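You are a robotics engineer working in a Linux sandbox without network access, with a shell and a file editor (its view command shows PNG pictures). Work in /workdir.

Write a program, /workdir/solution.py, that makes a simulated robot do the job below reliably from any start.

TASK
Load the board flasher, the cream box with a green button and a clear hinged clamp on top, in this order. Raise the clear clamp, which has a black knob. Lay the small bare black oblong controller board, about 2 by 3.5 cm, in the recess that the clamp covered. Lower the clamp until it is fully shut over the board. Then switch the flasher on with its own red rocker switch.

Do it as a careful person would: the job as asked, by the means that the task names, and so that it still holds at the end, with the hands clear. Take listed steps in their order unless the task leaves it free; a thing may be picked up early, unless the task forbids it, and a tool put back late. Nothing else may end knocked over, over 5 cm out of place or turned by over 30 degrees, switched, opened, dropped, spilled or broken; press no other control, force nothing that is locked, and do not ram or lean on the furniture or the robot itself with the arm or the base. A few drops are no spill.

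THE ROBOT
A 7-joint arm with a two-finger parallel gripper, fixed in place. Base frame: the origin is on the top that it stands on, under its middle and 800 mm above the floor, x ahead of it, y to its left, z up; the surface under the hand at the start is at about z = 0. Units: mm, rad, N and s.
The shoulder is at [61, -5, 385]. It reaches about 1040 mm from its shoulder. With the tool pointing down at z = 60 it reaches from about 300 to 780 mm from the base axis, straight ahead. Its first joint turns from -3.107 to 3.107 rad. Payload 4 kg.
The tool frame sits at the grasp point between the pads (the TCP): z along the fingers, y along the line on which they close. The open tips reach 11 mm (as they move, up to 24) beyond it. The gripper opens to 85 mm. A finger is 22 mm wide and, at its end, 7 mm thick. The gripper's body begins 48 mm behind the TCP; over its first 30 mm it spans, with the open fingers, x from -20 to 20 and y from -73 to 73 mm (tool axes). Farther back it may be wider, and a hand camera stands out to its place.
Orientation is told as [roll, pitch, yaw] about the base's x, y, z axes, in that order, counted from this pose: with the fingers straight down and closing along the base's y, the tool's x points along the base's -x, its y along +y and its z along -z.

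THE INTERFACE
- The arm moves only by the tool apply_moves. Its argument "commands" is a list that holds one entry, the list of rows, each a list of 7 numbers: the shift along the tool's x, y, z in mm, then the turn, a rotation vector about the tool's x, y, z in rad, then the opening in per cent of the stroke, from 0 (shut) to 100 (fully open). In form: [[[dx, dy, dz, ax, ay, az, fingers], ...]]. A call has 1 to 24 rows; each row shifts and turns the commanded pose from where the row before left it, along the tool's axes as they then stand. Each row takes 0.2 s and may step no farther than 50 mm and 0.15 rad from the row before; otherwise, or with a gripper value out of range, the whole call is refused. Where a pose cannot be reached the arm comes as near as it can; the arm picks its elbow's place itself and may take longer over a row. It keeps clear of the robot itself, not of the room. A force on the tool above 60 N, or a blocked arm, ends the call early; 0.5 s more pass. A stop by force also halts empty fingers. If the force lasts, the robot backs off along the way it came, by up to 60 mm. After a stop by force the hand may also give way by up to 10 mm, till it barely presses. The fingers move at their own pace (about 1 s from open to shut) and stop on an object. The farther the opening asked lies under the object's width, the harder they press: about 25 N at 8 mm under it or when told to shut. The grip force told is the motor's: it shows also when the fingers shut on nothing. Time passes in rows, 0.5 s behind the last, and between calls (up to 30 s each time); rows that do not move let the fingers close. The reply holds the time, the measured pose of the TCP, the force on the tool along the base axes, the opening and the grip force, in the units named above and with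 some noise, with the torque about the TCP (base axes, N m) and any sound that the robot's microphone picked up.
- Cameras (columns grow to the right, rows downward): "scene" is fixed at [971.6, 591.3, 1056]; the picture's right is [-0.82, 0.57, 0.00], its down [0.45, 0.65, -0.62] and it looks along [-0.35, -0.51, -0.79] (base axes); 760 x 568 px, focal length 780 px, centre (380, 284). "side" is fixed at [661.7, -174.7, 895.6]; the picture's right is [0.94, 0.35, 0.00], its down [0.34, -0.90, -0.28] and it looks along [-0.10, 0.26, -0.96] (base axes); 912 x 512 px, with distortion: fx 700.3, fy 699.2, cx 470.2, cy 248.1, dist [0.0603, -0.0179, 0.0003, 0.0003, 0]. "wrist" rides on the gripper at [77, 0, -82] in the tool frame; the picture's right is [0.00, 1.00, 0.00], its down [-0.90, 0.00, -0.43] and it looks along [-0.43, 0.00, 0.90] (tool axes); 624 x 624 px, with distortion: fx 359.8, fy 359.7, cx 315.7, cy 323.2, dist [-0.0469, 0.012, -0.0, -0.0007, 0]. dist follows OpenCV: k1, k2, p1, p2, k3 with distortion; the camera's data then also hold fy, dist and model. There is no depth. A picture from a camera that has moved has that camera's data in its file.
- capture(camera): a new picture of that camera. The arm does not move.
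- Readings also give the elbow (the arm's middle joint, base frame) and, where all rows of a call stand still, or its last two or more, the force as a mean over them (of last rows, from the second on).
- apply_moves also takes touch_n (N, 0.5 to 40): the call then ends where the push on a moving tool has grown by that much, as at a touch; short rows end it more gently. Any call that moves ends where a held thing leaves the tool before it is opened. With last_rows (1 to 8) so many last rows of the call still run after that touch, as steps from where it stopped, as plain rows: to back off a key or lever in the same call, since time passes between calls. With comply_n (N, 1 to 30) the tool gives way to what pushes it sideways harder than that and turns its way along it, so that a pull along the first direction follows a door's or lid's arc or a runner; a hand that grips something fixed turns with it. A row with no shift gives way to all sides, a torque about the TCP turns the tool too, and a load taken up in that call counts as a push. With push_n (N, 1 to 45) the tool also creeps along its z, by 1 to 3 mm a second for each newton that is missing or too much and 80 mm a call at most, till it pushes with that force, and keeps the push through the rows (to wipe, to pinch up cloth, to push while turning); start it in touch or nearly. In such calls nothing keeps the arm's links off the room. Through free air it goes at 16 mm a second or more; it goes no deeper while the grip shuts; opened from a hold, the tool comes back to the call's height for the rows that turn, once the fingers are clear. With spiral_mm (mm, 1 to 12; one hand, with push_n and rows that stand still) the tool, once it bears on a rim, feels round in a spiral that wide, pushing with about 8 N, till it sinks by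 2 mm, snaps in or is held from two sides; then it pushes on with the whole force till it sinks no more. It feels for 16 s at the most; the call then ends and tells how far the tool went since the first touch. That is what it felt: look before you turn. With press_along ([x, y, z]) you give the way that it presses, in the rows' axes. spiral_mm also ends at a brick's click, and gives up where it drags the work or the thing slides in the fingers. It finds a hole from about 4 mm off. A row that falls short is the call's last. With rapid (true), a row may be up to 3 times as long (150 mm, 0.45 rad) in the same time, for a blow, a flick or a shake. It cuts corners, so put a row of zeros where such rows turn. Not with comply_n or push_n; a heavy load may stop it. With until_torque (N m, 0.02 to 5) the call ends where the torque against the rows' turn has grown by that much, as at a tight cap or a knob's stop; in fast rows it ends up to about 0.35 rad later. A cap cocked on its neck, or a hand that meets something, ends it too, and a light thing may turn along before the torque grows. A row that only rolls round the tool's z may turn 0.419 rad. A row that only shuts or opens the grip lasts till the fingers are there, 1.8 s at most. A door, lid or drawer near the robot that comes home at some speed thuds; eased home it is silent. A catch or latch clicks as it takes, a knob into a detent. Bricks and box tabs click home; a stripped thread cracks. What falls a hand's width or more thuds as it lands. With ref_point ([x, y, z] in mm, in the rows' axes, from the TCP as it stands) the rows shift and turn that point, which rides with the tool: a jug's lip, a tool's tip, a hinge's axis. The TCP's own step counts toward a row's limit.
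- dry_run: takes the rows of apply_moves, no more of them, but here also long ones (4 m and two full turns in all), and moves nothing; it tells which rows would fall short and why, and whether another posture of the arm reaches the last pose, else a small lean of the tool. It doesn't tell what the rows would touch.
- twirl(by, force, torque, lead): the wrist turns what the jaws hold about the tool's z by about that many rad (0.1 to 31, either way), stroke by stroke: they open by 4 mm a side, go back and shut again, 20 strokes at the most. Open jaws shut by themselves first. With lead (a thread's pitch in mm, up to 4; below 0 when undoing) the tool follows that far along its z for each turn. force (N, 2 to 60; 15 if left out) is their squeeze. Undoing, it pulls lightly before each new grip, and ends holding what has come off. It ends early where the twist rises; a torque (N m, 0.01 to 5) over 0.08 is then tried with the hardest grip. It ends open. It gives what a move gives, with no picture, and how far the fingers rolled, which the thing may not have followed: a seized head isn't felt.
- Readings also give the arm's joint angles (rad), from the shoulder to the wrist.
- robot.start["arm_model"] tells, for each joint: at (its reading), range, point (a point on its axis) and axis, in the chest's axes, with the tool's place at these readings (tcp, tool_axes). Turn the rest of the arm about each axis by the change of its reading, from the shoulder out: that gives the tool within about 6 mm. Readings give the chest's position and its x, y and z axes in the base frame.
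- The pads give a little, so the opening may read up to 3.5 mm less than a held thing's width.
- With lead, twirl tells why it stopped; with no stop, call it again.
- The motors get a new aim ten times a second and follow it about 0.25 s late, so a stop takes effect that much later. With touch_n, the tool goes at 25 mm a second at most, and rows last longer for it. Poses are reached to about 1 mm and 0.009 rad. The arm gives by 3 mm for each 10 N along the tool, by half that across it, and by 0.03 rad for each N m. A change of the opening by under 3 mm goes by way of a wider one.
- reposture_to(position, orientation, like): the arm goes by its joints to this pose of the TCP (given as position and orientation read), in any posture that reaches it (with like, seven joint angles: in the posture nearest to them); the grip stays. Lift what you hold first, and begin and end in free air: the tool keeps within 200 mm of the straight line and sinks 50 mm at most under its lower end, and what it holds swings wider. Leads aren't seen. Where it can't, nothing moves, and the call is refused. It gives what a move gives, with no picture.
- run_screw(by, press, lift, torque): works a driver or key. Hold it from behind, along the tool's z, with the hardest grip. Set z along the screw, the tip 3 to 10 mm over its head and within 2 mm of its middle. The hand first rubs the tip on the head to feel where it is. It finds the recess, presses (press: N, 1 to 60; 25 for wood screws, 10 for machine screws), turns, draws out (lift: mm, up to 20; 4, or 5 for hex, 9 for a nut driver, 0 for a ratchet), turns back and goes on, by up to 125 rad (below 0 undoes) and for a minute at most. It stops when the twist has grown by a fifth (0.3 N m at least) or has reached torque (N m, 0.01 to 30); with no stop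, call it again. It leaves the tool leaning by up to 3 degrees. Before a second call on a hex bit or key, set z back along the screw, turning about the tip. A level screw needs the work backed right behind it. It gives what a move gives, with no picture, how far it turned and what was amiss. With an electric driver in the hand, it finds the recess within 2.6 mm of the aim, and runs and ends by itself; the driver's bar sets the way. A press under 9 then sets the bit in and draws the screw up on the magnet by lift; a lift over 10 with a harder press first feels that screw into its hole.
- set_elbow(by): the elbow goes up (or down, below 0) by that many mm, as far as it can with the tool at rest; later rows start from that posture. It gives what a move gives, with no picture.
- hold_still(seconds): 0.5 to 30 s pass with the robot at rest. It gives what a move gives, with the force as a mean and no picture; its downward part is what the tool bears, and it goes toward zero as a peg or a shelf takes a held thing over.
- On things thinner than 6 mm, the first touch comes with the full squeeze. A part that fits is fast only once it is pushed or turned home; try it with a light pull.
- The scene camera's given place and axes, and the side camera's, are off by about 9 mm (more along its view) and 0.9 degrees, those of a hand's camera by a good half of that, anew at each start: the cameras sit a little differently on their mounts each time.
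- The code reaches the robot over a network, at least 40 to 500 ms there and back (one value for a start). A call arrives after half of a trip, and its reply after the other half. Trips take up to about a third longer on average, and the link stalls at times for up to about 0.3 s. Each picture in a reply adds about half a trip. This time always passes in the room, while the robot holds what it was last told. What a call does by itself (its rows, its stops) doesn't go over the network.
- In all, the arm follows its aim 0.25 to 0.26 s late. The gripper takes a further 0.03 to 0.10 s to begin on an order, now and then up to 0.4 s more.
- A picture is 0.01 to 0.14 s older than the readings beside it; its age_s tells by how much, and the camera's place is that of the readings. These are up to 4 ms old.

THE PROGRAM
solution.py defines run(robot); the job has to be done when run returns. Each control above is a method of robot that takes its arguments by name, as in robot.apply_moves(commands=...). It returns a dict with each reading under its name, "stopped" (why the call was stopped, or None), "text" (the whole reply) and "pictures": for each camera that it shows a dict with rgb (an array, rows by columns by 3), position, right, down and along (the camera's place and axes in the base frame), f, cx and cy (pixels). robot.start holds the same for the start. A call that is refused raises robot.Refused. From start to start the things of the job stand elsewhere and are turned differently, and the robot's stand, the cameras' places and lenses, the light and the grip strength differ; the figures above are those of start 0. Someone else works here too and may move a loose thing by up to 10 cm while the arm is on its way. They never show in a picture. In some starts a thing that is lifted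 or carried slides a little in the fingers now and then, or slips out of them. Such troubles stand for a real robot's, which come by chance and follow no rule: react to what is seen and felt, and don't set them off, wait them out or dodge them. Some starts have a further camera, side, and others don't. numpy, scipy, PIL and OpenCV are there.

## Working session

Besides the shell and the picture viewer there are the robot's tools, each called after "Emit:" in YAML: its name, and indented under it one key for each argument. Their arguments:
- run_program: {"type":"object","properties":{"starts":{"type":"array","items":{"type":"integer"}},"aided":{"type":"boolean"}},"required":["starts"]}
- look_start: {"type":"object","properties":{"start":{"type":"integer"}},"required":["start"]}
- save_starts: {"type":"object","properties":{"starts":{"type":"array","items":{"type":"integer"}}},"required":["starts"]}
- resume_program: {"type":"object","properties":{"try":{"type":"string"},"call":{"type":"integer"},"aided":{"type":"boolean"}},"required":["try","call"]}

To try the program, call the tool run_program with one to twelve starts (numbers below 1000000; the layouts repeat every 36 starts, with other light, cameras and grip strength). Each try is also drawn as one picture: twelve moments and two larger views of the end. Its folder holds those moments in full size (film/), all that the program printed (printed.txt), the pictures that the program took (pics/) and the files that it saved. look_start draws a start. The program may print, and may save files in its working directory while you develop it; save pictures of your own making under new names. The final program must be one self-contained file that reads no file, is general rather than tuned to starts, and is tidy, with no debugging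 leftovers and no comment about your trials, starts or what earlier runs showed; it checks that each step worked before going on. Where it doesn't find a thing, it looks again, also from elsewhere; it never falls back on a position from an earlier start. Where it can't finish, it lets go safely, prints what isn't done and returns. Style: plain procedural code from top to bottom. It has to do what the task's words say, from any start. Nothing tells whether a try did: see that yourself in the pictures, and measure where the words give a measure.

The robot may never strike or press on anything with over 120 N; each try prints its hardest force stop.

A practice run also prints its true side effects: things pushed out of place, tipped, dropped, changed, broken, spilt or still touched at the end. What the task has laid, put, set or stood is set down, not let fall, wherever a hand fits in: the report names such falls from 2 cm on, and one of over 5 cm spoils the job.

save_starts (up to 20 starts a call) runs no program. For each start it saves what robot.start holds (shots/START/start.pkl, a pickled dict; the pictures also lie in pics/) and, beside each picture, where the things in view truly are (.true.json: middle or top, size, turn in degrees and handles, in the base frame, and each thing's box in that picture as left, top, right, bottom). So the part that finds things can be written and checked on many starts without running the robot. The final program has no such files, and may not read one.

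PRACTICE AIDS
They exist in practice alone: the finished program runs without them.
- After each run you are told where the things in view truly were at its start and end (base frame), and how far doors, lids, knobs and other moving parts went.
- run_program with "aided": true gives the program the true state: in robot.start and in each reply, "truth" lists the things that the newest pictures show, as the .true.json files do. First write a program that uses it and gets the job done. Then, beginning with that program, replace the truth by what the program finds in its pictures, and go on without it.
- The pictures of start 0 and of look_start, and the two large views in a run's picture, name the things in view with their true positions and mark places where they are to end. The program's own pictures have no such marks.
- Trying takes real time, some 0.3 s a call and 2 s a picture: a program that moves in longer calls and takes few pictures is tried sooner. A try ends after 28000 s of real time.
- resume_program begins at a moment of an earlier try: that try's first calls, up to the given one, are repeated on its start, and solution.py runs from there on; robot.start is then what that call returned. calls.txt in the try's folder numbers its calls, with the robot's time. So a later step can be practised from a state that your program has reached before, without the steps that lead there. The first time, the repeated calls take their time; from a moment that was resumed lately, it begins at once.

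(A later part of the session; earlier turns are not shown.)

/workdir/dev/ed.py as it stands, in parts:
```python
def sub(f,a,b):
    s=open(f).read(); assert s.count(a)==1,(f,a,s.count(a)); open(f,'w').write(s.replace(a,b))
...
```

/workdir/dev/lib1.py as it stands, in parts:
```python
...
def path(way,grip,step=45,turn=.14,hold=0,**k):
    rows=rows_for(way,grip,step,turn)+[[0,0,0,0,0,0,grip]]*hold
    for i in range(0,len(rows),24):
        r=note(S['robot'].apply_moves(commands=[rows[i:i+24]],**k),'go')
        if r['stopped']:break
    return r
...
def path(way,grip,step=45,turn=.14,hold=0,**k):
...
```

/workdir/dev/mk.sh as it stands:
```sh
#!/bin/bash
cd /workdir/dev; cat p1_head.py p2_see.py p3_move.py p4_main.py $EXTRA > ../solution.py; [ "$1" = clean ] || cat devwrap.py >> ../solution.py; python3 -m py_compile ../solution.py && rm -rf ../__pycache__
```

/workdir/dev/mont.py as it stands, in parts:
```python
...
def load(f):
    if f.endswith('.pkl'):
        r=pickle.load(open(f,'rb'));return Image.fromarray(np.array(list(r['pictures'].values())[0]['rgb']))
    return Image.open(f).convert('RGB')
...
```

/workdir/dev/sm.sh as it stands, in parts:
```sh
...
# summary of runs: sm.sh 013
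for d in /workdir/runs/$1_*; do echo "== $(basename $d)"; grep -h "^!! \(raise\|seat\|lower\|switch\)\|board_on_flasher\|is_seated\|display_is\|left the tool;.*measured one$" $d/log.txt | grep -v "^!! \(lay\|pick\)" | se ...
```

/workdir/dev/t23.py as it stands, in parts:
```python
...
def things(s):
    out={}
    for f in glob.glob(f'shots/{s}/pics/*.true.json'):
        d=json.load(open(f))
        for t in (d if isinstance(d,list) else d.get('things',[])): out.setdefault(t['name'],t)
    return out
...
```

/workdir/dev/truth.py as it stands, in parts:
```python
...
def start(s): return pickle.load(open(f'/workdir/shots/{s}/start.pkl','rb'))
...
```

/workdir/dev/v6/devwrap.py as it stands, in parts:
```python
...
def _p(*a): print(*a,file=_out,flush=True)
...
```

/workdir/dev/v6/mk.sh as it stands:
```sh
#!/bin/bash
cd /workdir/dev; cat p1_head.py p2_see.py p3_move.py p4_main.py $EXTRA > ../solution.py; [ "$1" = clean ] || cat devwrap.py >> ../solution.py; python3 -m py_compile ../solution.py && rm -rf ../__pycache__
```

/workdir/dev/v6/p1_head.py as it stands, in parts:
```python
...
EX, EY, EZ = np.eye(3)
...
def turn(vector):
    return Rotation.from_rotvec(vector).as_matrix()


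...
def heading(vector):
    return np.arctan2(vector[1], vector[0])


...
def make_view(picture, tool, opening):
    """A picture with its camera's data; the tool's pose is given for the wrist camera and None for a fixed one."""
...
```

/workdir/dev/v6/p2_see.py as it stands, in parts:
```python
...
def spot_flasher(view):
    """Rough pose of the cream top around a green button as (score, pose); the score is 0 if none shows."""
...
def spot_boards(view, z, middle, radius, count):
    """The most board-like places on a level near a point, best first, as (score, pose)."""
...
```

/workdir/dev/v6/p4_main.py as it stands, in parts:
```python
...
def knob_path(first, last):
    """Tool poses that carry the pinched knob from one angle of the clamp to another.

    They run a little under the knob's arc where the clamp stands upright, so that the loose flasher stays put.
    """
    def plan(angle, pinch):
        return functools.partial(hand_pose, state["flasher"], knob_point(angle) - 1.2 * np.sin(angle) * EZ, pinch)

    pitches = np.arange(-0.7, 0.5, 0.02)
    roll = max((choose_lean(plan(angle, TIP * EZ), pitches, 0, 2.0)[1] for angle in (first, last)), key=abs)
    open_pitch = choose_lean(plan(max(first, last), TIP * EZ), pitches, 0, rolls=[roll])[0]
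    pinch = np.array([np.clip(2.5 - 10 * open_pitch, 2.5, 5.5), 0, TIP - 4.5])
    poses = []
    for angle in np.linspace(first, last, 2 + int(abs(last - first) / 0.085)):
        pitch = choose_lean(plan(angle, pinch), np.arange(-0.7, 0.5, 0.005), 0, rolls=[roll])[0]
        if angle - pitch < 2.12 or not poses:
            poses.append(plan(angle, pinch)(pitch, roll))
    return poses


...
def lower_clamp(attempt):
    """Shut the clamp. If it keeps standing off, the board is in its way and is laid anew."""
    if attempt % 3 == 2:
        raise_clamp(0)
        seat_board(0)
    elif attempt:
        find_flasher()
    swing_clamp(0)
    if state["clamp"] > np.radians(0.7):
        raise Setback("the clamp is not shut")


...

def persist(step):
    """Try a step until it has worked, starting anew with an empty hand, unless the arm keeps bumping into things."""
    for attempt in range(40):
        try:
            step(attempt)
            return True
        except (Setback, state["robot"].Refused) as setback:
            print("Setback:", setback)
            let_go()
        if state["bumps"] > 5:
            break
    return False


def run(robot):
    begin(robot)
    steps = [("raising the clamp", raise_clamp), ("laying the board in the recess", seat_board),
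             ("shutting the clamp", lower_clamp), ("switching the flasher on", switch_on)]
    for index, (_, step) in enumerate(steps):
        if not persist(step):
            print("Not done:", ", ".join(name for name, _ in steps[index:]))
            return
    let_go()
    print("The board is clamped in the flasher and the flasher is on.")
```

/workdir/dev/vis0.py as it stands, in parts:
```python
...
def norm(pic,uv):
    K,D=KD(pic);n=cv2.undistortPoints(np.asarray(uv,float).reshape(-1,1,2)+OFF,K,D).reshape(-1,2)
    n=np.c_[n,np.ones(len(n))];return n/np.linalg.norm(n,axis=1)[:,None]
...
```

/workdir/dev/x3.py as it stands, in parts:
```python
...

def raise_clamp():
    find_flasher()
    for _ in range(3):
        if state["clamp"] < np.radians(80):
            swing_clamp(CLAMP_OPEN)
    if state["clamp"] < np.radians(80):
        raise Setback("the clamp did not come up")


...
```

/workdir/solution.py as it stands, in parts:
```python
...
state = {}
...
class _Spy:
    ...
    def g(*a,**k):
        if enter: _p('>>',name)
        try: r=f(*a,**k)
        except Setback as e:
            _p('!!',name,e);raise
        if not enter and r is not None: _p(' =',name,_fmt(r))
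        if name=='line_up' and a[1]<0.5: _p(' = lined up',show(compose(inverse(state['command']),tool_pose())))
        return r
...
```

```bash
cd /workdir/runs; grep -n -B14 -A3 "^!! " 030_start624/log.txt | head -40 | sed 's/ q\[[^]]*\]//' | cut -c1-200
```

```text
102-   #63 capture taken
103-   #64 t136.0 [733.9, 13.5, 116.1] [0.005, -0.136, 2.416] F[-0.2, -0.6, 1.1] w14.3 
104- = fit_flasher ([744.73   3.98   2.17] rpy [ 0.   0.  47.1] 0.516)
105- = spot_boards ((0.839 [744.53   4.58  47.9 ] rpy [ 0.  0. 45.]))
106- = fit_board ([744.59   4.43  47.85] rpy [ 0.1 -0.7 47.6] 0.869)
107- = fit_board ([744.94   4.13  48.85] rpy [-0.7 -0.5 47.5] 0.867)
108- = board_on_flasher [ 0.24 -0.05 46.68] rpy [-0.7 -0.5  0.4]
109- = is_seated True
110->> lower_clamp
111->> swing_clamp
112-   #65 t139.4 [689.2, 56.7, 171.6] [0.005, 0.0, 2.389] F[-0.1, -0.09, 0.16] w30.5 
113-   #66 capture taken
114- = fit_flasher ([744.32   4.46   2.17] rpy [ 0.   0.  46.9] 0.963)
115-   #67 t141.5 [690.0, 56.2, 157.5] [-0.001, 0.003, 2.391] F[0.9, 0.5, 1.8] w30.5 stopped in row 4: the force on the tool changed by as much as was asked; the commanded pose now lies on the row's l
116:!! swing_clamp stopped in row 4: the force on the tool changed by as much as was asked; the commanded pose now lies on the row's line, as far along as the tool got
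117:!! lower_clamp stopped in row 4: the force on the tool changed by as much as was asked; the commanded pose now lies on the row's line, as far along as the tool got
118->> let_go
119-   #68 t142.9 [689.7, 55.4, 157.0] [-0.001, 0.003, 2.391] F[-0.15, 0.14, 0.36] w35.4 
120-   #69 t143.9 [689.2, 56.9, 175.0] [-0.001, 0.003, 2.391] F[-1.1, -0.6, -1.0] w35.4 
```

```bash
cd /workdir/runs; sed -n 120,175p 030_start624/log.txt | sed 's/ q\[[^]]*\]//' | cut -c1-170; grep -n "clamp_angle" 030_start624/log.txt; ls 030_start624/pics | tr '\n' ' '
```

```text
   #69 t143.9 [689.2, 56.9, 175.0] [-0.001, 0.003, 2.391] F[-1.1, -0.6, -1.0] w35.4 
>> lower_clamp
>> find_flasher
   #70 t149.6 [743.8, 44.6, 209.1] [0.14, 0.049, -1.918] F[0.21, 0.27, 0.21] w84.6 
   #71 capture taken
   #72 t153.2 [720.0, 7.4, 240.3] [0.005, 0.434, -3.121] F[-0.25, -0.2, -0.01] w84.6 
   #73 capture taken
   #74 t156.8 [745.5, -28.5, 209.1] [-0.134, 0.056, 1.96] F[0.09, -0.08, 0.0] w84.6 
   #75 capture taken
 = fit_flasher ([744.37   4.36   3.17] rpy [ 0.  0. 47.] 0.917)
 = clamp_angle (1.806 0.593)
>> swing_clamp
   #76 t160.7 [688.4, 56.4, 171.1] [0.005, 0.002, 2.387] F[0.1, -0.26, 0.48] w30.3 
   #77 capture taken
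 = fit_flasher ([744.27   4.07   3.17] rpy [ 0.   0.  46.7] 0.927)
   #78 t163.1 [688.4, 56.4, 141.1] [0.005, 0.002, 2.396] F[-0.09, 0.08, -0.31] w30.3 
   #79 t164.9 [688.3, 56.2, 141.4] [0.005, 0.002, 2.395] F[-0.59, -0.4, 0.4] w14.1 
   #80 t170.1 [763.1, -13.2, 91.4] [0.005, -0.004, 2.397] F[-1.0, 1.3, -1.0] w14.1 
   #81 t171.3 [763.2, -13.1, 89.2] [0.005, -0.002, 2.397] F[-0.6, 2.0, 1.1] w14.1  heard: click
   #82 t172.8 [763.3, -13.1, 88.2] [0.005, 0.0, 2.396] F[0.03, 0.25, 0.19] w28.7 
   #83 t174.0 [762.3, -13.2, 122.3] [0.005, -0.002, 2.396] F[-0.2, -0.2, 0.6] w28.7 
>> find_flasher
   #84 t179.0 [744.0, 46.3, 209.4] [0.142, 0.049, -1.917] F[-0.09, -0.07, -0.13] w84.8 
   #85 capture taken
   #86 t182.6 [721.6, 8.6, 241.3] [0.003, 0.433, -3.119] F[0.3, 0.05, 0.06] w84.8 
   #87 capture taken
   #88 t186.2 [745.6, -27.8, 209.4] [-0.136, 0.056, 1.958] F[0.01, -0.09, 0.17] w84.8 
   #89 capture taken
 = fit_flasher ([745.05   4.75   2.6 ] rpy [ 0.   0.  46.7] 0.929)
 = clamp_angle (-0.026 1.020)
>> switch_on
   #90 t189.0 [795.8, -77.5, 115.9] [-0.08, 0.002, 2.389] F[-0.03, -0.36, -0.03] w84.8 
   #91 capture taken
 = fit_flasher ([746.27   3.05   2.6 ] rpy [ 0.   0.  47.1] 0.690)
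 = display_is_lit False
   #92 t191.4 [795.7, -77.4, 115.9] [-0.073, -0.003, 2.387] F[0.07, 0.29, -0.07] w0.2 
   #93 t192.7 [794.7, -77.7, 82.3] [-0.073, -0.003, 2.387] F[0.9, 0.3, -0.2] w0.2 
   #94 t194.7 [795.2, -78.8, 57.4] [-0.073, -0.003, 2.387] F[0.15, 0.22, -0.27] w0.2 
   #95 t197.2 [789.3, -71.3, 57.4] [-0.077, 0.005, 2.386] F[1.9, -2.6, 0.6] w0.2  heard: click
   #96 t198.8 [795.3, -78.4, 115.1] [-0.075, 0.0, 2.387] F[-0.7, -0.6, 1.0] w0.2 
   #97 t201.0 [795.5, -78.1, 115.5] [-0.075, 0.0, 2.387] F[-0.16, -0.05, 0.07] w85.3 
   #98 capture taken
 = display_is_lit True
>> let_go
   #99 t202.4 [795.5, -78.0, 115.6] [-0.075, 0.0, 2.387] F[-0.06, -0.07, 0.07] w85.3 
   #100 t203.4 [796.3, -78.2, 130.3] [-0.077, 0.0, 2.387] F[0.2, -0.5, 0.3] w85.3 
mount [ 2.88  1.78  6.46 -0.01  0.   -0.  ] cpu 29.998894903
24: = clamp_angle (-0.017 1.061)
43: = clamp_angle (1.806 0.611)
130: = clamp_angle (1.806 0.593)
149: = clamp_angle (-0.026 1.020)
000_scene.json 000_scene.png 000_side.json 000_side.png 000_wrist.json 000_wrist.png 001_scene.json 001_scene.png 002_side.json 002_side.png 009_wrist.json 009_wrist.png 011_wrist.json 011_wrist.png 014_wrist.json 014_wrist.png 016_wrist.json 016_wrist.png 020_wrist.json 020_wrist.png 023_wrist.json 023_wrist.png 032_wrist.json 032_wrist.png 034_wrist.json 034_wrist.png 037_wrist.json 037_wrist.png 038_scene.json 038_scene.png 039_side.json 039_side.png 043_wrist.json 043_wrist.png 047_wrist.json 047_wrist.png 055_wrist.json 055_wrist.png 058_wrist.json 058_wrist.png 060_wrist.json 060_wrist.png 076_wrist.json 076_wrist.png 079_wrist.json 079_wrist.png 082_wrist.json 082_wrist.png 088_wrist.json 088_wrist.png 091_wrist.json 091_wrist.png 093_wrist.json 093_wrist.png 095_wrist.json 095_wrist.png 105_wrist.json 105_wrist.png 108_wrist.json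 108_wrist.png 110_wrist.json 110_wrist.png 112_wrist.json 112_wrist.png 120_wrist.json 120_wrist.png 
```

```bash
cd /workdir/dev; grep -c "swing_clamp stopped" ../runs/0[12]*/log.txt | grep -v ":0"; ls x*.py; for f in x*.py; do grep -l "turn_over\|put_right" $f; done; python3 - <<'E'
exec(open('ed.py').read())
sub('p4_main.py','np.clip(2.5 - 10 * open_pitch, 2.5, 5.5)','np.clip(4 - 10 * open_pitch, 2.5, 5.5)')
sub('p4_main.py','''def persist(step):
    """Try a step until it has worked, starting anew with an empty hand, unless the arm keeps bumping into things."""
    for attempt in range(40):''','''def persist(step, tries):
    """Try a step until it has worked, starting anew with an empty hand, unless the arm keeps bumping into things."""
    for attempt in range(tries):''')
sub('p4_main.py','''    steps = [("raising the clamp", raise_clamp), ("laying the board in the recess", seat_board),
             ("shutting the clamp", lower_clamp), ("switching the flasher on", switch_on)]
    for index, (_, step) in enumerate(steps):
        if not persist(step):
            print("Not done:", ", ".join(name for name, _ in steps[index:]))''','''    steps = [("raising the clamp", raise_clamp, 8), ("laying the board in the recess", seat_board, 40),
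             ("shutting the clamp", lower_clamp, 15), ("switching the flasher on", switch_on, 8)]
    for index, (_, step, tries) in enumerate(steps):
        if not persist(step, tries):
            print("Not done:", ", ".join(name for name, _, _ in steps[index:]))''')
E
cat > x8.py <<'E'


_shows = shows_socket
_lie = [False]
def shows_socket(view, board):
    real = _shows(view, board)
    if _lie[0] and not real:
        _lie[0] = False
        _p("GRIP now face down")
    return False if _lie[0] else real
_raise = raise_clamp
_once = []
def raise_clamp(attempt):
    _raise(attempt)
    if not _once:
        _once.append(1); _lie[0] = True
E
EXTRA=x8.py ./mk.sh
```

```text
../runs/012_start25/log.txt:1
x1.py
x2.py
x3.py
x4.py
x5.py
x6.py
x7.py
x8.py
x9.py
x5.py
x6.py
x8.py
```

Emit:
run_program:
  starts: [648,651,661,673]

```text
start 648: the program ran to its end; ended at 657 s after 226 calls; force stops 0; side effects: none; picture: runs/037_start648/film.png
truly, at the start (base frame, mm): flasher clamp middle [822.0, 40.0, 57.0], turned to -0.0 degrees (shut 0.0, open 105.0); controller board middle [524.0, 29.0, 9.0], turned 39.0 degrees; flasher nest top [821.0, 40.0, 45.0], turned -43.0 degrees; flasher switch middle [753.0, 4.0, 25.0], turned to -12.0 degrees (shut -12.0, open 12.0); test key a middle [562.0, -242.0, 44.0], slid to -0.0 (shut 0.0, open 4.0); test key s middle [581.0, -261.0, 44.0], slid to -0.0 (shut 0.0, open 4.0); cross screwdriver middle [537.0, -184.0, 15.0], turned 43.0 degrees; key tester switch middle [539.0, -256.0, 21.0], turned to -12.0 degrees (shut -12.0, open 12.0); test key d middle [601.0, -281.0, 44.0], slid to -0.0 (shut 0.0, open 4.0); key tester middle [610.0, -252.0, 20.0], turned -45.0 degrees; test key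 f middle [621.0, -301.0, 44.0], slid to -0.0 (shut 0.0, open 4.0); wrapped base plate middle [416.0, -76.0, 9.0], turned -45.0 degrees; cable middle [556.0, -25.0, 6.0], turned to 0.0 degrees (shut -55.0, open 55.0); block battery middle [662.0, -250.0, 31.0], turned -45.0 degrees; white ribbon cable middle [538.0, -7.0, 6.0], turned -45.0 degrees; cable middle [521.0, 10.0, 6.0], turned to -0.0 degrees (shut -55.0, open 55.0)
truly, at the end (base frame, mm): flasher clamp middle [821.0, 41.0, 57.0], turned to -0.0 degrees (shut 0.0, open 105.0); controller board middle [820.0, 41.0, 48.0], turned -44.0 degrees; flasher nest top [821.0, 41.0, 45.0], turned -44.0 degrees; flasher switch middle [752.0, 5.0, 25.0], turned to 12.0 degrees (shut -12.0, open 12.0); flash button middle [846.0, -12.0, 47.0], slid to -0.0 (shut 0.0, open 3.0); board flasher middle [832.0, 23.0, 31.0], turned -44.0 degrees; cable middle [641.0, 57.0, 6.0], turned to 0.0 degrees (shut -55.0, open 55.0); cable middle [602.0, 18.0, 6.0], turned to 0.0 degrees (shut -55.0, open 55.0); white ribbon cable middle [624.0, 75.0, 6.0], turned -45.0 degrees; bag of audio jacks middle [682.0, 140.0, 8.0]; white ribbon cable middle [583.0, 36.0, 6.0], turned -45.0 degrees; cable middle [607.0, 93.0, 6.0], turned to -0.0 degrees (shut -55.0, open 55.0); keycap puller middle [686.0, -185.0, 8.0], turned -37.0 degrees; cable middle [557.0, -24.0, 6.0], turned to 0.0 degrees (shut -55.0, open 55.0); cable middle [565.0, 53.0, 6.0], turned to -0.0 degrees (shut -55.0, open 55.0); trackball middle [820.0, -198.0, 21.0], turned -45.0 degrees
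truly, parts that move: flasher clamp turns from 0 (shut) to 105 (open) degrees: -0 at the start, -0 to 98.5 on the way, -0 at the end; flasher switch turns from -12 (shut) to 12 (open) degrees: -12 at the start, -12 to 12 on the way, 12 at the end; test key a slides from 0 (shut) to 4 (open) mm: -0 at the start, -0 to -0 on the way, -0 at the end; test key s slides from 0 (shut) to 4 (open) mm: -0 at the start, -0 to -0 on the way, -0 at the end; key tester switch turns from -12 (shut) to 12 (open) degrees: -12 at the start, -12 to -12 on the way, -12 at the end; test key d slides from 0 (shut) to 4 (open) mm: -0 at the start, -0 to -0 on the way, -0 at the end; test key f slides from 0 (shut) to 4 (open) mm: -0 at the start, -0 to -0 on the way, -0 at the end; cable turns from -55 (shut) to 55 (open) degrees: 0 at the start, 0 to 0 on the way, 0 at the end
Setback: stopped in row 16: the held thing left the tool; the commanded pose is now the measured one
Setback: the board had to be put right first
Setback: the board had to be put right first
The board is clamped in the flasher and the flasher is on.

start 651: the program ran to its end; ended at 512 s after 193 calls; force stops 0; side effects: none; picture: runs/037_start651/film.png
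truly, at the start (base frame, mm): flasher clamp middle [793.0, -4.0, 57.0], turned to -0.0 degrees (shut 0.0, open 105.0); controller board middle [480.0, 55.0, 9.0], turned -45.0 degrees; flasher nest top [794.0, -5.0, 45.0], turned 76.0 degrees; flasher switch middle [859.0, -47.0, 25.0], turned to -12.0 degrees (shut -12.0, open 12.0); bag with audio cable middle [324.0, 293.0, 11.0], turned -45.0 degrees; wrapped holder board middle [452.0, 247.0, 7.0], turned -45.0 degrees; bag of rubber pads middle [391.0, 199.0, 7.0], turned -45.0 degrees; desk mat middle [442.0, 230.0, 3.0], turned -45.0 degrees; bag of bearing balls middle [466.0, 361.0, 7.0], turned -45.0 degrees; flattened mat sleeve middle [377.0, 190.0, 0.0], turned -45.0 degrees; wrapped plate board middle [401.0, 418.0, 6.0], turned -45.0 degrees; bag of screws middle [510.0, 311.0, 9.0], turned -45.0 degrees; trackball cup middle [339.0, 147.0, 16.0], turned -45.0 degrees; sensor chip middle [462.0, 175.0, 12.0], turned -50.0 degrees; sensor lens middle [479.0, 188.0, 12.0], turned -51.0 degrees; sensor box lid middle [523.0, 200.0, 18.0], turned to 160.1 degrees (shut 0.0, open 182.0)
truly, at the end (base frame, mm): flasher clamp middle [793.0, -6.0, 57.0], turned to -0.0 degrees (shut 0.0, open 105.0); controller board middle [794.0, -6.0, 48.0], turned 77.0 degrees; flasher nest top [794.0, -6.0, 45.0], turned 77.0 degrees; flasher switch middle [860.0, -47.0, 25.0], turned to 12.0 degrees (shut -12.0, open 12.0); label printer lid middle [982.0, -93.0, 82.0], turned to -0.0 degrees (shut 0.0, open 105.0); label printer switch middle [883.0, -138.0, 31.0], turned to -12.0 degrees (shut -12.0, open 12.0); flash button middle [826.0, 43.0, 47.0], slid to -0.0 (shut 0.0, open 3.0); label printer middle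 [952.0, -122.0, 39.0], turned -45.0 degrees; board flasher middle [803.0, 12.0, 31.0], turned 77.0 degrees; print button middle [949.0, -168.0, 80.0], slid to -0.0 (shut 0.0, open 3.0); trackball middle [785.0, -163.0, 21.0], turned -45.0 degrees; ball rest ring middle [785.0, -163.0, 4.0], turned -45.0 degrees; board flasher cord middle [858.0, 132.0, 18.0]; number keycap middle [864.0, -242.0, 22.0], turned -45.0 degrees; number keycap middle [884.0, -262.0, 22.0], turned -45.0 degrees; keycap sampler middle [884.0, -262.0, 9.0], turned -45.0 degrees
truly, parts that move: flasher clamp turns from 0 (shut) to 105 (open) degrees: -0 at the start, -0 to 105 on the way, -0 at the end; flasher switch turns from -12 (shut) to 12 (open) degrees: -12 at the start, -12 to 12 on the way, 12 at the end; sensor box lid turns from 0 (shut) to 182 (open) degrees: 160.1 at the start, 160.1 to 160.1 on the way, 160.1 at the end; controller box lid turns from 0 (shut) to 182 (open) degrees: 180.3 at the start, 180.3 to 180.4 on the way, 180.4 at the end; cable turns from -55 (shut) to 55 (open) degrees: 0 at the start, 0 to 0 on the way, 0 at the end; cable turns from -55 (shut) to 55 (open) degrees: 0 at the start, 0 to 0 on the way, 0 at the end; cable turns from -55 (shut) to 55 (open) degrees: 0 at the start, 0 to 0 on the way, -0 at the end; cable turns from -55 (shut) to 55 (open) degrees: 0 at the start, 0 to 0 on the way, 0 at the end
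Setback: the board had to be put right first
Setback: the board had to be put right first
The board is clamped in the flasher and the flasher is on.

start 661: the program ran to its end; ended at 1057 s after 408 calls; force stops 0; side effects: none; picture: runs/037_start661/film.png
truly, at the start (base frame, mm): flasher clamp middle [746.0, 51.0, 57.0], turned to -0.0 degrees (shut 0.0, open 105.0); controller board middle [471.0, 60.0, 9.0], turned 12.0 degrees; flasher nest top [746.0, 50.0, 45.0], turned -1.0 degrees; flasher switch middle [720.0, -23.0, 25.0], turned to -12.0 degrees (shut -12.0, open 12.0); test key a middle [526.0, -206.0, 44.0], slid to -0.0 (shut 0.0, open 4.0); key tester switch middle [503.0, -221.0, 21.0], turned to -12.0 degrees (shut -12.0, open 12.0); test key s middle [546.0, -226.0, 44.0], slid to -0.0 (shut 0.0, open 4.0); test key d middle [566.0, -246.0, 44.0], slid to -0.0 (shut 0.0, open 4.0); cross screwdriver middle [502.0, -148.0, 15.0], turned 43.0 degrees; test key f middle [586.0, -266.0, 44.0], slid to -0.0 (shut 0.0, open 4.0); key tester middle [575.0, -217.0, 20.0], turned -45.0 degrees; wrapped base plate middle [381.0, -41.0, 9.0], turned -45.0 degrees; block battery middle [626.0, -215.0, 31.0], turned -45.0 degrees; brown key switch middle [612.0, -353.0, 12.0], turned -39.0 degrees; brown key switch middle [628.0, -340.0, 12.0], turned -169.0 degrees; brown key switch middle [617.0, -377.0, 12.0], turned 133.0 degrees
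truly, at the end (base frame, mm): flasher clamp middle [746.0, 48.0, 57.0], turned to -0.0 degrees (shut 0.0, open 105.0); controller board middle [746.0, 47.0, 48.0], turned -2.0 degrees; flasher nest top [746.0, 47.0, 45.0], turned -2.0 degrees; flasher switch middle [719.0, -25.0, 25.0], turned to 12.0 degrees (shut -12.0, open 12.0); flash button middle [800.0, 25.0, 47.0], slid to -0.0 (shut 0.0, open 3.0); board flasher middle [766.0, 41.0, 31.0], turned -2.0 degrees; trackball middle [785.0, -162.0, 21.0], turned -45.0 degrees; keycap puller middle [651.0, -149.0, 8.0], turned -37.0 degrees; ball rest ring middle [785.0, -162.0, 4.0], turned -45.0 degrees; label printer switch middle [883.0, -138.0, 31.0], turned to -12.0 degrees (shut -12.0, open 12.0); block battery middle [626.0, -215.0, 31.0], turned -45.0 degrees; case screw middle [760.0, -231.0, 7.0], turned 25.0 degrees; cable middle [606.0, 92.0, 6.0], turned to 0.0 degrees (shut -55.0, open 55.0); cable middle [566.0, 54.0, 6.0], turned to 0.0 degrees (shut -55.0, open 55.0); case screw middle [767.0, -246.0, 7.0], turned 101.0 degrees; screw tray middle [750.0, -254.0, 11.0], turned -45.0 degrees
truly, parts that move: flasher clamp turns from 0 (shut) to 105 (open) degrees: -0 at the start, -0 to 105 on the way, -0 at the end; flasher switch turns from -12 (shut) to 12 (open) degrees: -12 at the start, -12 to 12 on the way, 12 at the end; test key a slides from 0 (shut) to 4 (open) mm: -0 at the start, -0 to -0 on the way, -0 at the end; key tester switch turns from -12 (shut) to 12 (open) degrees: -12 at the start, -12 to -12 on the way, -12 at the end; test key s slides from 0 (shut) to 4 (open) mm: -0 at the start, -0 to -0 on the way, -0 at the end; test key d slides from 0 (shut) to 4 (open) mm: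 -0 at the start, -0 to -0 on the way, -0 at the end; test key f slides from 0 (shut) to 4 (open) mm: -0 at the start, -0 to -0 on the way, -0 at the end; cable turns from -55 (shut) to 55 (open) degrees: 0 at the start, 0 to 0 on the way, 0 at the end
Setback: the board had to be put right first
Setback: stopped in row 9: the held thing left the tool; the commanded pose is now the measured one
Setback: the board is not in the fingers
Setback: the board had to be put right first
Setback: stopped in row 9: the held thing left the tool; the commanded pose is now the measured one
Setback: stopped in row 3: the held thing left the tool; the commanded pose is now the measured one
Setback: stopped in row 1: the held thing left the tool; the commanded pose is now the measured one
Setback: the board had to be put right first
The board is clamped in the flasher and the flasher is on.

start 673: the program ran to its end; ended at 689 s after 280 calls; force stops 0; side effects: none; picture: runs/037_start673/film.png
truly, at the start (base frame, mm): flasher clamp middle [895.0, -28.0, 57.0], turned to -0.0 degrees (shut 0.0, open 105.0); controller board middle [538.0, -70.0, 7.0], turned -45.0 degrees; flasher nest top [895.0, -28.0, 45.0], turned 38.0 degrees; flasher switch middle [920.0, -101.0, 25.0], turned to -12.0 degrees (shut -12.0, open 12.0); bag with audio cable middle [394.0, 222.0, 11.0], turned -45.0 degrees; bag of rubber pads middle [461.0, 129.0, 7.0], turned -45.0 degrees; trackball cup middle [410.0, 77.0, 16.0], turned -45.0 degrees; flattened mat sleeve middle [448.0, 119.0, 0.0], turned -45.0 degrees; wrapped holder board middle [522.0, 176.0, 7.0], turned -45.0 degrees; desk mat middle [513.0, 159.0, 3.0], turned -45.0 degrees; wrapped left keyboard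 case middle [253.0, 92.0, 27.0], turned -45.0 degrees; wrapped plate board middle [472.0, 347.0, 6.0], turned -45.0 degrees; bag of bearing balls middle [536.0, 290.0, 7.0], turned -45.0 degrees; sensor chip middle [533.0, 105.0, 12.0], turned -50.0 degrees; sensor lens middle [550.0, 118.0, 12.0], turned -51.0 degrees; bag of screws middle [580.0, 241.0, 9.0], turned -45.0 degrees
truly, at the end (base frame, mm): flasher clamp middle [894.0, -28.0, 57.0], turned to -0.0 degrees (shut 0.0, open 105.0); controller board middle [894.0, -29.0, 48.0], turned 37.0 degrees; flasher nest top [894.0, -29.0, 45.0], turned 37.0 degrees; flasher switch middle [919.0, -102.0, 25.0], turned to 12.0 degrees (shut -12.0, open 12.0); label printer switch middle [954.0, -208.0, 31.0], turned to -12.0 degrees (shut -12.0, open 12.0); flash button middle [950.0, -12.0, 47.0], slid to -0.0 (shut 0.0, open 3.0); label printer lid middle [1053.0, -163.0, 82.0], turned to -0.0 degrees (shut 0.0, open 105.0); board flasher middle [913.0, -21.0, 31.0], turned 37.0 degrees; label printer middle [1023.0, -193.0, 39.0], turned -45.0 degrees; print button middle [1020.0, -239.0, 80.0], slid to -0.0 (shut 0.0, open 3.0); trackball middle [856.0, -233.0, 21.0], turned -45.0 degrees; ball rest ring middle [856.0, -233.0, 4.0], turned -45.0 degrees; number keycap middle [935.0, -312.0, 22.0], turned -45.0 degrees; number keycap middle [955.0, -332.0, 22.0], turned -45.0 degrees; keycap sampler middle [955.0, -332.0, 9.0], turned -45.0 degrees; number keycap middle [975.0, -352.0, 22.0], turned -45.0 degrees
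truly, parts that move: flasher clamp turns from 0 (shut) to 105 (open) degrees: -0 at the start, -0 to 105 on the way, -0 at the end; flasher switch turns from -12 (shut) to 12 (open) degrees: -12 at the start, -12 to 12 on the way, 12 at the end; leg turns from 0 (shut) to 4 (open) degrees: -0 at the start, -0 to -0 on the way, -0 at the end; controller box lid turns from 0 (shut) to 182 (open) degrees: 180.3 at the start, 180.3 to 180.4 on the way, 180.4 at the end; cable turns from -55 (shut) to 55 (open) degrees: 0 at the start, 0 to 0 on the way, 0 at the end; cable turns from -55 (shut) to 55 (open) degrees: 0 at the start, 0 to 0 on the way, 0 at the end; cable turns from -55 (shut) to 55 (open) degrees: 0 at the start, 0 to 0 on the way, 0 at the end; cable turns from -55 (shut) to 55 (open) degrees: -0 at the start, -0 to -0 on the way, -0 at the end
Setback: the board had to be put right first
Setback: stopped in row 12: the held thing left the tool; the commanded pose is now the measured one
Setback: the board had to be put right first
Setback: stopped in row 3: the held thing left the tool; the commanded pose is now the measured one
The board is clamped in the flasher and the flasher is on.
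```

```bash
cd /workdir/runs; for d in 037_start648 037_start661 037_start673; do echo == $d; grep -n "^>> \(pick\|shift\|turn\|lay\)\|GRIP\|left the tool;.*#\|^   #.*left the tool\|not in the fingers\|is_seated" $d/log.txt | grep -v "^[0-9]*:!! \(seat\|shift\|lay\)" | sed 's/ q\[[^]]*\]//; s/; the commanded.*//' | cut -c1-150; done
```

```text
== 037_start648
59:>> shift_board
77:>> turn_over
100:   #62 t196.3 [660.4, -39.3, 71.2] [-0.867, 0.032, 1.552] F[0.2, -0.7, -0.6] w0.0 stopped in row 16: the held thing left the tool
134:>> shift_board
152:>> turn_over
212:GRIP now face down
215:>> shift_board
232:>> turn_over
292:>> pick_board
307:>> lay_board
337: = is_seated True
== 037_start661
57:>> shift_board
76:>> turn_over
135:GRIP now face down
138:>> shift_board
157:>> turn_over
182:   #115 t315.9 [595.4, -0.8, 75.0] [0.703, 0.681, -2.199] F[0.3, -0.4, 0.4] w0.0 stopped in row 9: the held thing left the tool
214:>> shift_board
260:>> shift_board
281:>> turn_over
342:>> pick_board
361:>> lay_board
362:   #220 t590.2 [656.0, 24.6, 97.4] [-0.019, -0.066, 2.531] F[0.6, 0.4, 0.6] w0.0 stopped in row 9: the held thing left the tool
391:>> shift_board
404:   #241 t641.2 [685.8, -14.5, 34.4] [-0.002, 0.031, 0.201] F[0.9, -0.8, 0.5] w0.0 stopped in row 3: the held thing left the tool
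433:>> shift_board
454:>> turn_over
480:   #286 t771.7 [602.0, -1.4, 78.9] [0.473, -0.625, -0.725] F[0.2, 0.4, 0.2] w0.0 stopped in row 1: the held thing left the tool
513:>> shift_board
535:>> turn_over
599:>> pick_board
613:>> lay_board
644: = is_seated True
== 037_start673
57:>> shift_board
75:>> turn_over
137:GRIP now face down
140:>> shift_board
158:>> turn_over
184:   #115 t327.0 [737.3, -7.9, 75.5] [0.843, 0.387, -2.096] F[-0.8, -0.5, 0.2] w0.1 stopped in row 12: the held thing left the tool
219:>> shift_board
239:>> turn_over
304:>> pick_board
319:>> lay_board
337:   #207 t558.8 [882.4, -19.8, 79.8] [-0.164, 0.325, 2.157] F[-0.2, -0.05, 0.37] w0.2 stopped in row 3: the held thing left the tool
378: = is_seated False
380:>> pick_board
394:>> lay_board
430: = is_seated True
```

```bash
cd /workdir; grep -c "no longer where\|could not be made out\|was not found" runs/*/printed.txt | grep -v ":0"; cat > dev/t42.py <<'E'
import pickle,glob,json,os,sys,numpy as np
from multiprocessing import Pool
exec(open('/workdir/dev/p1_head.py').read()+open('/workdir/dev/p2_see.py').read())
def one(d):
    s=pickle.load(open(d+'/start.pkl','rb'))
    v=make_view(s['pictures']['scene'],None,85)
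    T={}
    for f in glob.glob(d+'/pics/*.true.json'):
        j=json.load(open(f))
        for t in (j if isinstance(j,list) else j.get('things',j.get('truth',[]))): T.setdefault(t['name'],t)
    sc,po=spot_flasher(v)
    n=T['flasher nest']; b=T['controller board']
    np_=np.array(n.get('top',n.get('centre'))); bp=np.array(b['centre'])
    ef=999 if po is None else np.linalg.norm((po[0]-np_)[:2])
    spot=np.array([61,-5,0])+480*turn(heading(np_-[61,-5,0])*EZ)@EX
    fb=spot_boards(v,7.0,spot,400,3)
    rank=[i for i,(x,p) in enumerate(fb) if x>0.66 and np.linalg.norm((p[0]-bp)[:2])<60]
    return os.path.basename(d),round(sc,2),round(ef),rank[:1],[round(float(x),2) for x,p in fb]
if __name__=='__main__':
    ds=sorted(glob.glob('/workdir/shots/50*'))
    R=Pool(4).map(one,ds)
    print(len(R),'flasher ok',sum(r[1]>0.4 and r[2]<50 for r in R),'board first',sum(r[3]==[0] for r in R),'board any',sum(bool(r[3]) for r in R))
    for r in R:
        if not(r[1]>0.4 and r[2]<50) or r[3]!=[0]: print(r)
E
nproc; timeout 560 python3 dev/t42.py 2>&1 | tail -40
```

```text
runs/010_start5/printed.txt:4
runs/012_start3/printed.txt:6
runs/016_start3/printed.txt:14
runs/025_start88/printed.txt:1
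runs/028_start101/printed.txt:1
runs/030_start640/printed.txt:40
2
100 flasher ok 99 board first 100 board any 100
('5071', 0.0, 999, [0], [0.83, 0.54, 0.54])
```

```bash
cd /workdir; grep -n -B12 -A22 "no longer where" runs/028_start101/log.txt | head -60 | sed 's/ q\[[^]]*\]//' | cut -c1-170; cat runs/028_start101/printed.txt | cut -c1-150
```

```text
53- = spot_boards ((0.912 [513.63  17.19   7.  ] rpy [ 0.  0. 30.]))
54- = spot_boards ((0.844 [517.47  16.15  27.  ] rpy [ 0.  0. 30.]))
55- = spot_boards ((0.696 [520.67  16.15  46.9 ] rpy [ 0.  0. 30.]))
56- = fit_board ([512.8   17.61   5.06] rpy [ 5.6  2.2 31.8] 0.903)
57- = shows_socket True
58- = seat_pitch 0.230
59->> pick_board
60-   #35 t93.5 [507.1, 27.0, 65.8] [-0.002, 0.229, 2.128] F[-0.03, 0.05, 0.12] w13.5 
61-   #36 capture taken
62- = spot_boards ((0.879 [540.4   -9.19   5.06] rpy [ 0.  0. 30.]))
63- = fit_board ([540.35  -9.68   8.82] rpy [-3.5  2.6 30.9] 0.896)
64- = fit_board ([540.34  -9.68   8.9 ] rpy [-3.7  2.8 30.9] 0.896)
65:!! pick_board the board is no longer where it was
66:!! seat_board the board is no longer where it was
67->> let_go
68-   #37 t96.2 [507.1, 27.0, 65.9] [-0.003, 0.229, 2.128] F[0.0, -0.04, 0.03] w18.4 
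69-   #38 t98.2 [506.4, 26.2, 175.5] [-0.003, 0.229, 2.128] F[0.3, -0.4, -0.1] w18.4 
70->> seat_board
71->> raise_clamp
72->> find_flasher
73-   #39 t104.5 [833.1, 16.3, 208.4] [0.178, 0.066, -1.957] F[0.22, 0.15, 0.12] w85.0 
74-   #40 capture taken
75-   #41 t108.5 [816.6, -20.4, 238.0] [-0.006, 0.441, 3.124] F[-0.04, -0.27, 0.03] w85.0 
76-   #42 capture taken
77-   #43 t112.4 [832.0, -57.3, 207.0] [-0.18, 0.066, 1.915] F[-0.1, -0.31, -0.17] w85.0 
78-   #44 capture taken
79- = fit_flasher ([838.56 -22.93   0.12] rpy [ 0.   0.  40.5] 0.932)
80- = clamp_angle (1.789 0.747)
81- = seat_pitch 0.230
82- = seat_pitch 0.230
83->> find_board
84-   #45 t116.8 [524.1, 17.1, 189.9] [-0.004, 0.201, -3.091] F[-0.19, -0.02, -0.07] w85.0 
85-   #46 capture taken
86- = spot_boards ((0.941 [539.84  -9.15   7.  ] rpy [ 0.  0. 30.]))
87- = spot_boards ((0.855 [542.4   -7.19  27.  ] rpy [ 0.  0. 30.]))
88- = spot_boards ((0.693 [544.8   -3.99  46.9 ] rpy [ 0.  0. 30.]))
Setback: the board is no longer where it was
The board is clamped in the flasher and the flasher is on.
```

```bash
cd /workdir/dev; ./mk.sh clean; cd ..; wc -l solution.py; python3 - <<'E'
import ast,re,collections,builtins
src=open('/workdir/solution.py').read(); tree=ast.parse(src)
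loads=collections.Counter(n.id for n in ast.walk(tree) if isinstance(n,ast.Name) and isinstance(n.ctx,ast.Load))
top=[]
for n in tree.body:
    if isinstance(n,(ast.FunctionDef,ast.ClassDef)): top.append(n.name)
    elif isinstance(n,ast.Assign): top+=[x.id for t in n.targets for x in ast.walk(t) if isinstance(x,ast.Name)]
    elif isinstance(n,(ast.Import,ast.ImportFrom)): top+=[(a.asname or a.name) for a in n.names]
print('unused top-level:',[t for t in top if not loads[t]], 'dups',[t for t,c in collections.Counter(top).items() if c>1])
for f in [n for n in tree.body if isinstance(n,ast.FunctionDef)]:
    st={x.id for x in ast.walk(f) if isinstance(x,ast.Name) and isinstance(x.ctx,ast.Store)}|{a.arg for g in ast.walk(f) if isinstance(g,(ast.FunctionDef,ast.Lambda)) for a in g.args.args}|{g.name for g in ast.walk(f) if isinstance(g,(ast.FunctionDef,ast.ExceptHandler)) and g.name}
    ld={x.id for x in ast.walk(f) if isinstance(x,ast.Name) and isinstance(x.ctx,ast.Load)}
    u=st-ld-{'_',f.name}; und=ld-st-set(top)-set(dir(builtins))
    if u or und: print(f.name,'unused',u,'undefined',und)
print('long',[i+1 for i,l in enumerate(src.split('\n')) if len(l)>120])
print(collections.Counter(re.findall(r'state\["(\w+)"\]',src)))
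print([l for l in src.split('\n') if re.search(r'open\(|pickle|truth|debug|trial|TODO|\bprint\(',l)])
E
```

```text
1226 solution.py
unused top-level: ['run'] dups []
move unused set() undefined {'options'}
glide unused set() undefined {'options'}
raise_clamp unused {'attempt'} undefined set()
long []
Counter({'flasher': 28, 'command': 20, 'clamp': 9, 'held': 9, 'shoulder': 8, 'reply': 8, 'mount': 6, 'robot': 6, 'board': 6, 'home': 4, 'opening': 3, 'must_fold': 3, 'tried': 3, 'camera_shift': 2, 'wrist_to_tcp': 2, 'span': 2, 'bumps': 2})
['            print("Setback:", setback)', '            print("Not done:", ", ".join(name for name, _, _ in steps[index:]))', '    print("The board is clamped in the flasher and the flasher is on.")']
```

```bash
cd /workdir/dev; python3 - <<'E'
exec(open('ed.py').read())
sub('p4_main.py','def raise_clamp(attempt):','def raise_clamp(_attempt=0):')
sub('p4_main.py','        raise_clamp(0)\n','        raise_clamp()\n')
sub('p4_main.py','        raise_clamp(attempt)\n','        raise_clamp()\n')
sub('p4_main.py','''    """Try a step until it has worked, starting anew with an empty hand, unless the arm keeps bumping into things."""
''','''    """Try a step until it has worked, starting anew with an empty hand, unless the arm keeps bumping into things.

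    A refused call and a picture that cannot be evaluated count as setbacks too.
    """
''')
sub('p4_main.py','except (Setback, state["robot"].Refused) as setback:','except (Setback, state["robot"].Refused, cv2.error, ValueError) as setback:')
E
./mk.sh clean; mkdir -p v7; cp p?_*.py v7/; cp ../solution.py v7/solution_clean.py; tail -48 ../solution.py; md5sum ../solution.py
```

```text
        set_fingers(STROKE)
        if not display_is_lit(capture(), state["flasher"]):
            raise Setback("the display is dark")


# ---------------------------------------------------------------- the job

def let_go():
    """Put the board back where it first lay if it is held, open the fingers and lift the hand clear."""
    if state["held"] and grip_width() > 4:
        with contextlib.suppress(Setback):
            set_down(compose(state["home"], inverse(state["held"])))
    if state["held"]:
        state["held"], state["board"] = None, np.r_[tool_pose()[0][:2], 7.0]
    set_fingers(max(state["opening"], grip_width() + 5))
    move([shifted(state["command"], max(0.0, clear_height() - state["command"][0][2]) * EZ)], step=20.0)
    joints = state["reply"]["joint angles"]
    if abs(joints[4]) > 1.3 or joints[5] < 0.2:
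        state["must_fold"] = True


def persist(step, tries):
    """Try a step until it has worked, starting anew with an empty hand, unless the arm keeps bumping into things.

    A refused call and a picture that cannot be evaluated count as setbacks too.
    """
    for attempt in range(tries):
        try:
            step(attempt)
            return True
        except (Setback, state["robot"].Refused, cv2.error, ValueError) as setback:
            print("Setback:", setback)
            let_go()
        if state["bumps"] > 5:
            break
    return False


def run(robot):
    begin(robot)
    steps = [("raising the clamp", raise_clamp, 8), ("laying the board in the recess", seat_board, 40),
             ("shutting the clamp", lower_clamp, 15), ("switching the flasher on", switch_on, 8)]
    for index, (_, step, tries) in enumerate(steps):
        if not persist(step, tries):
            print("Not done:", ", ".join(name for name, _, _ in steps[index:]))
            return
    let_go()
    print("The board is clamped in the flasher and the flasher is on.")
cf2c525065459f0758a15ee3c7da10aa  ../solution.py
```

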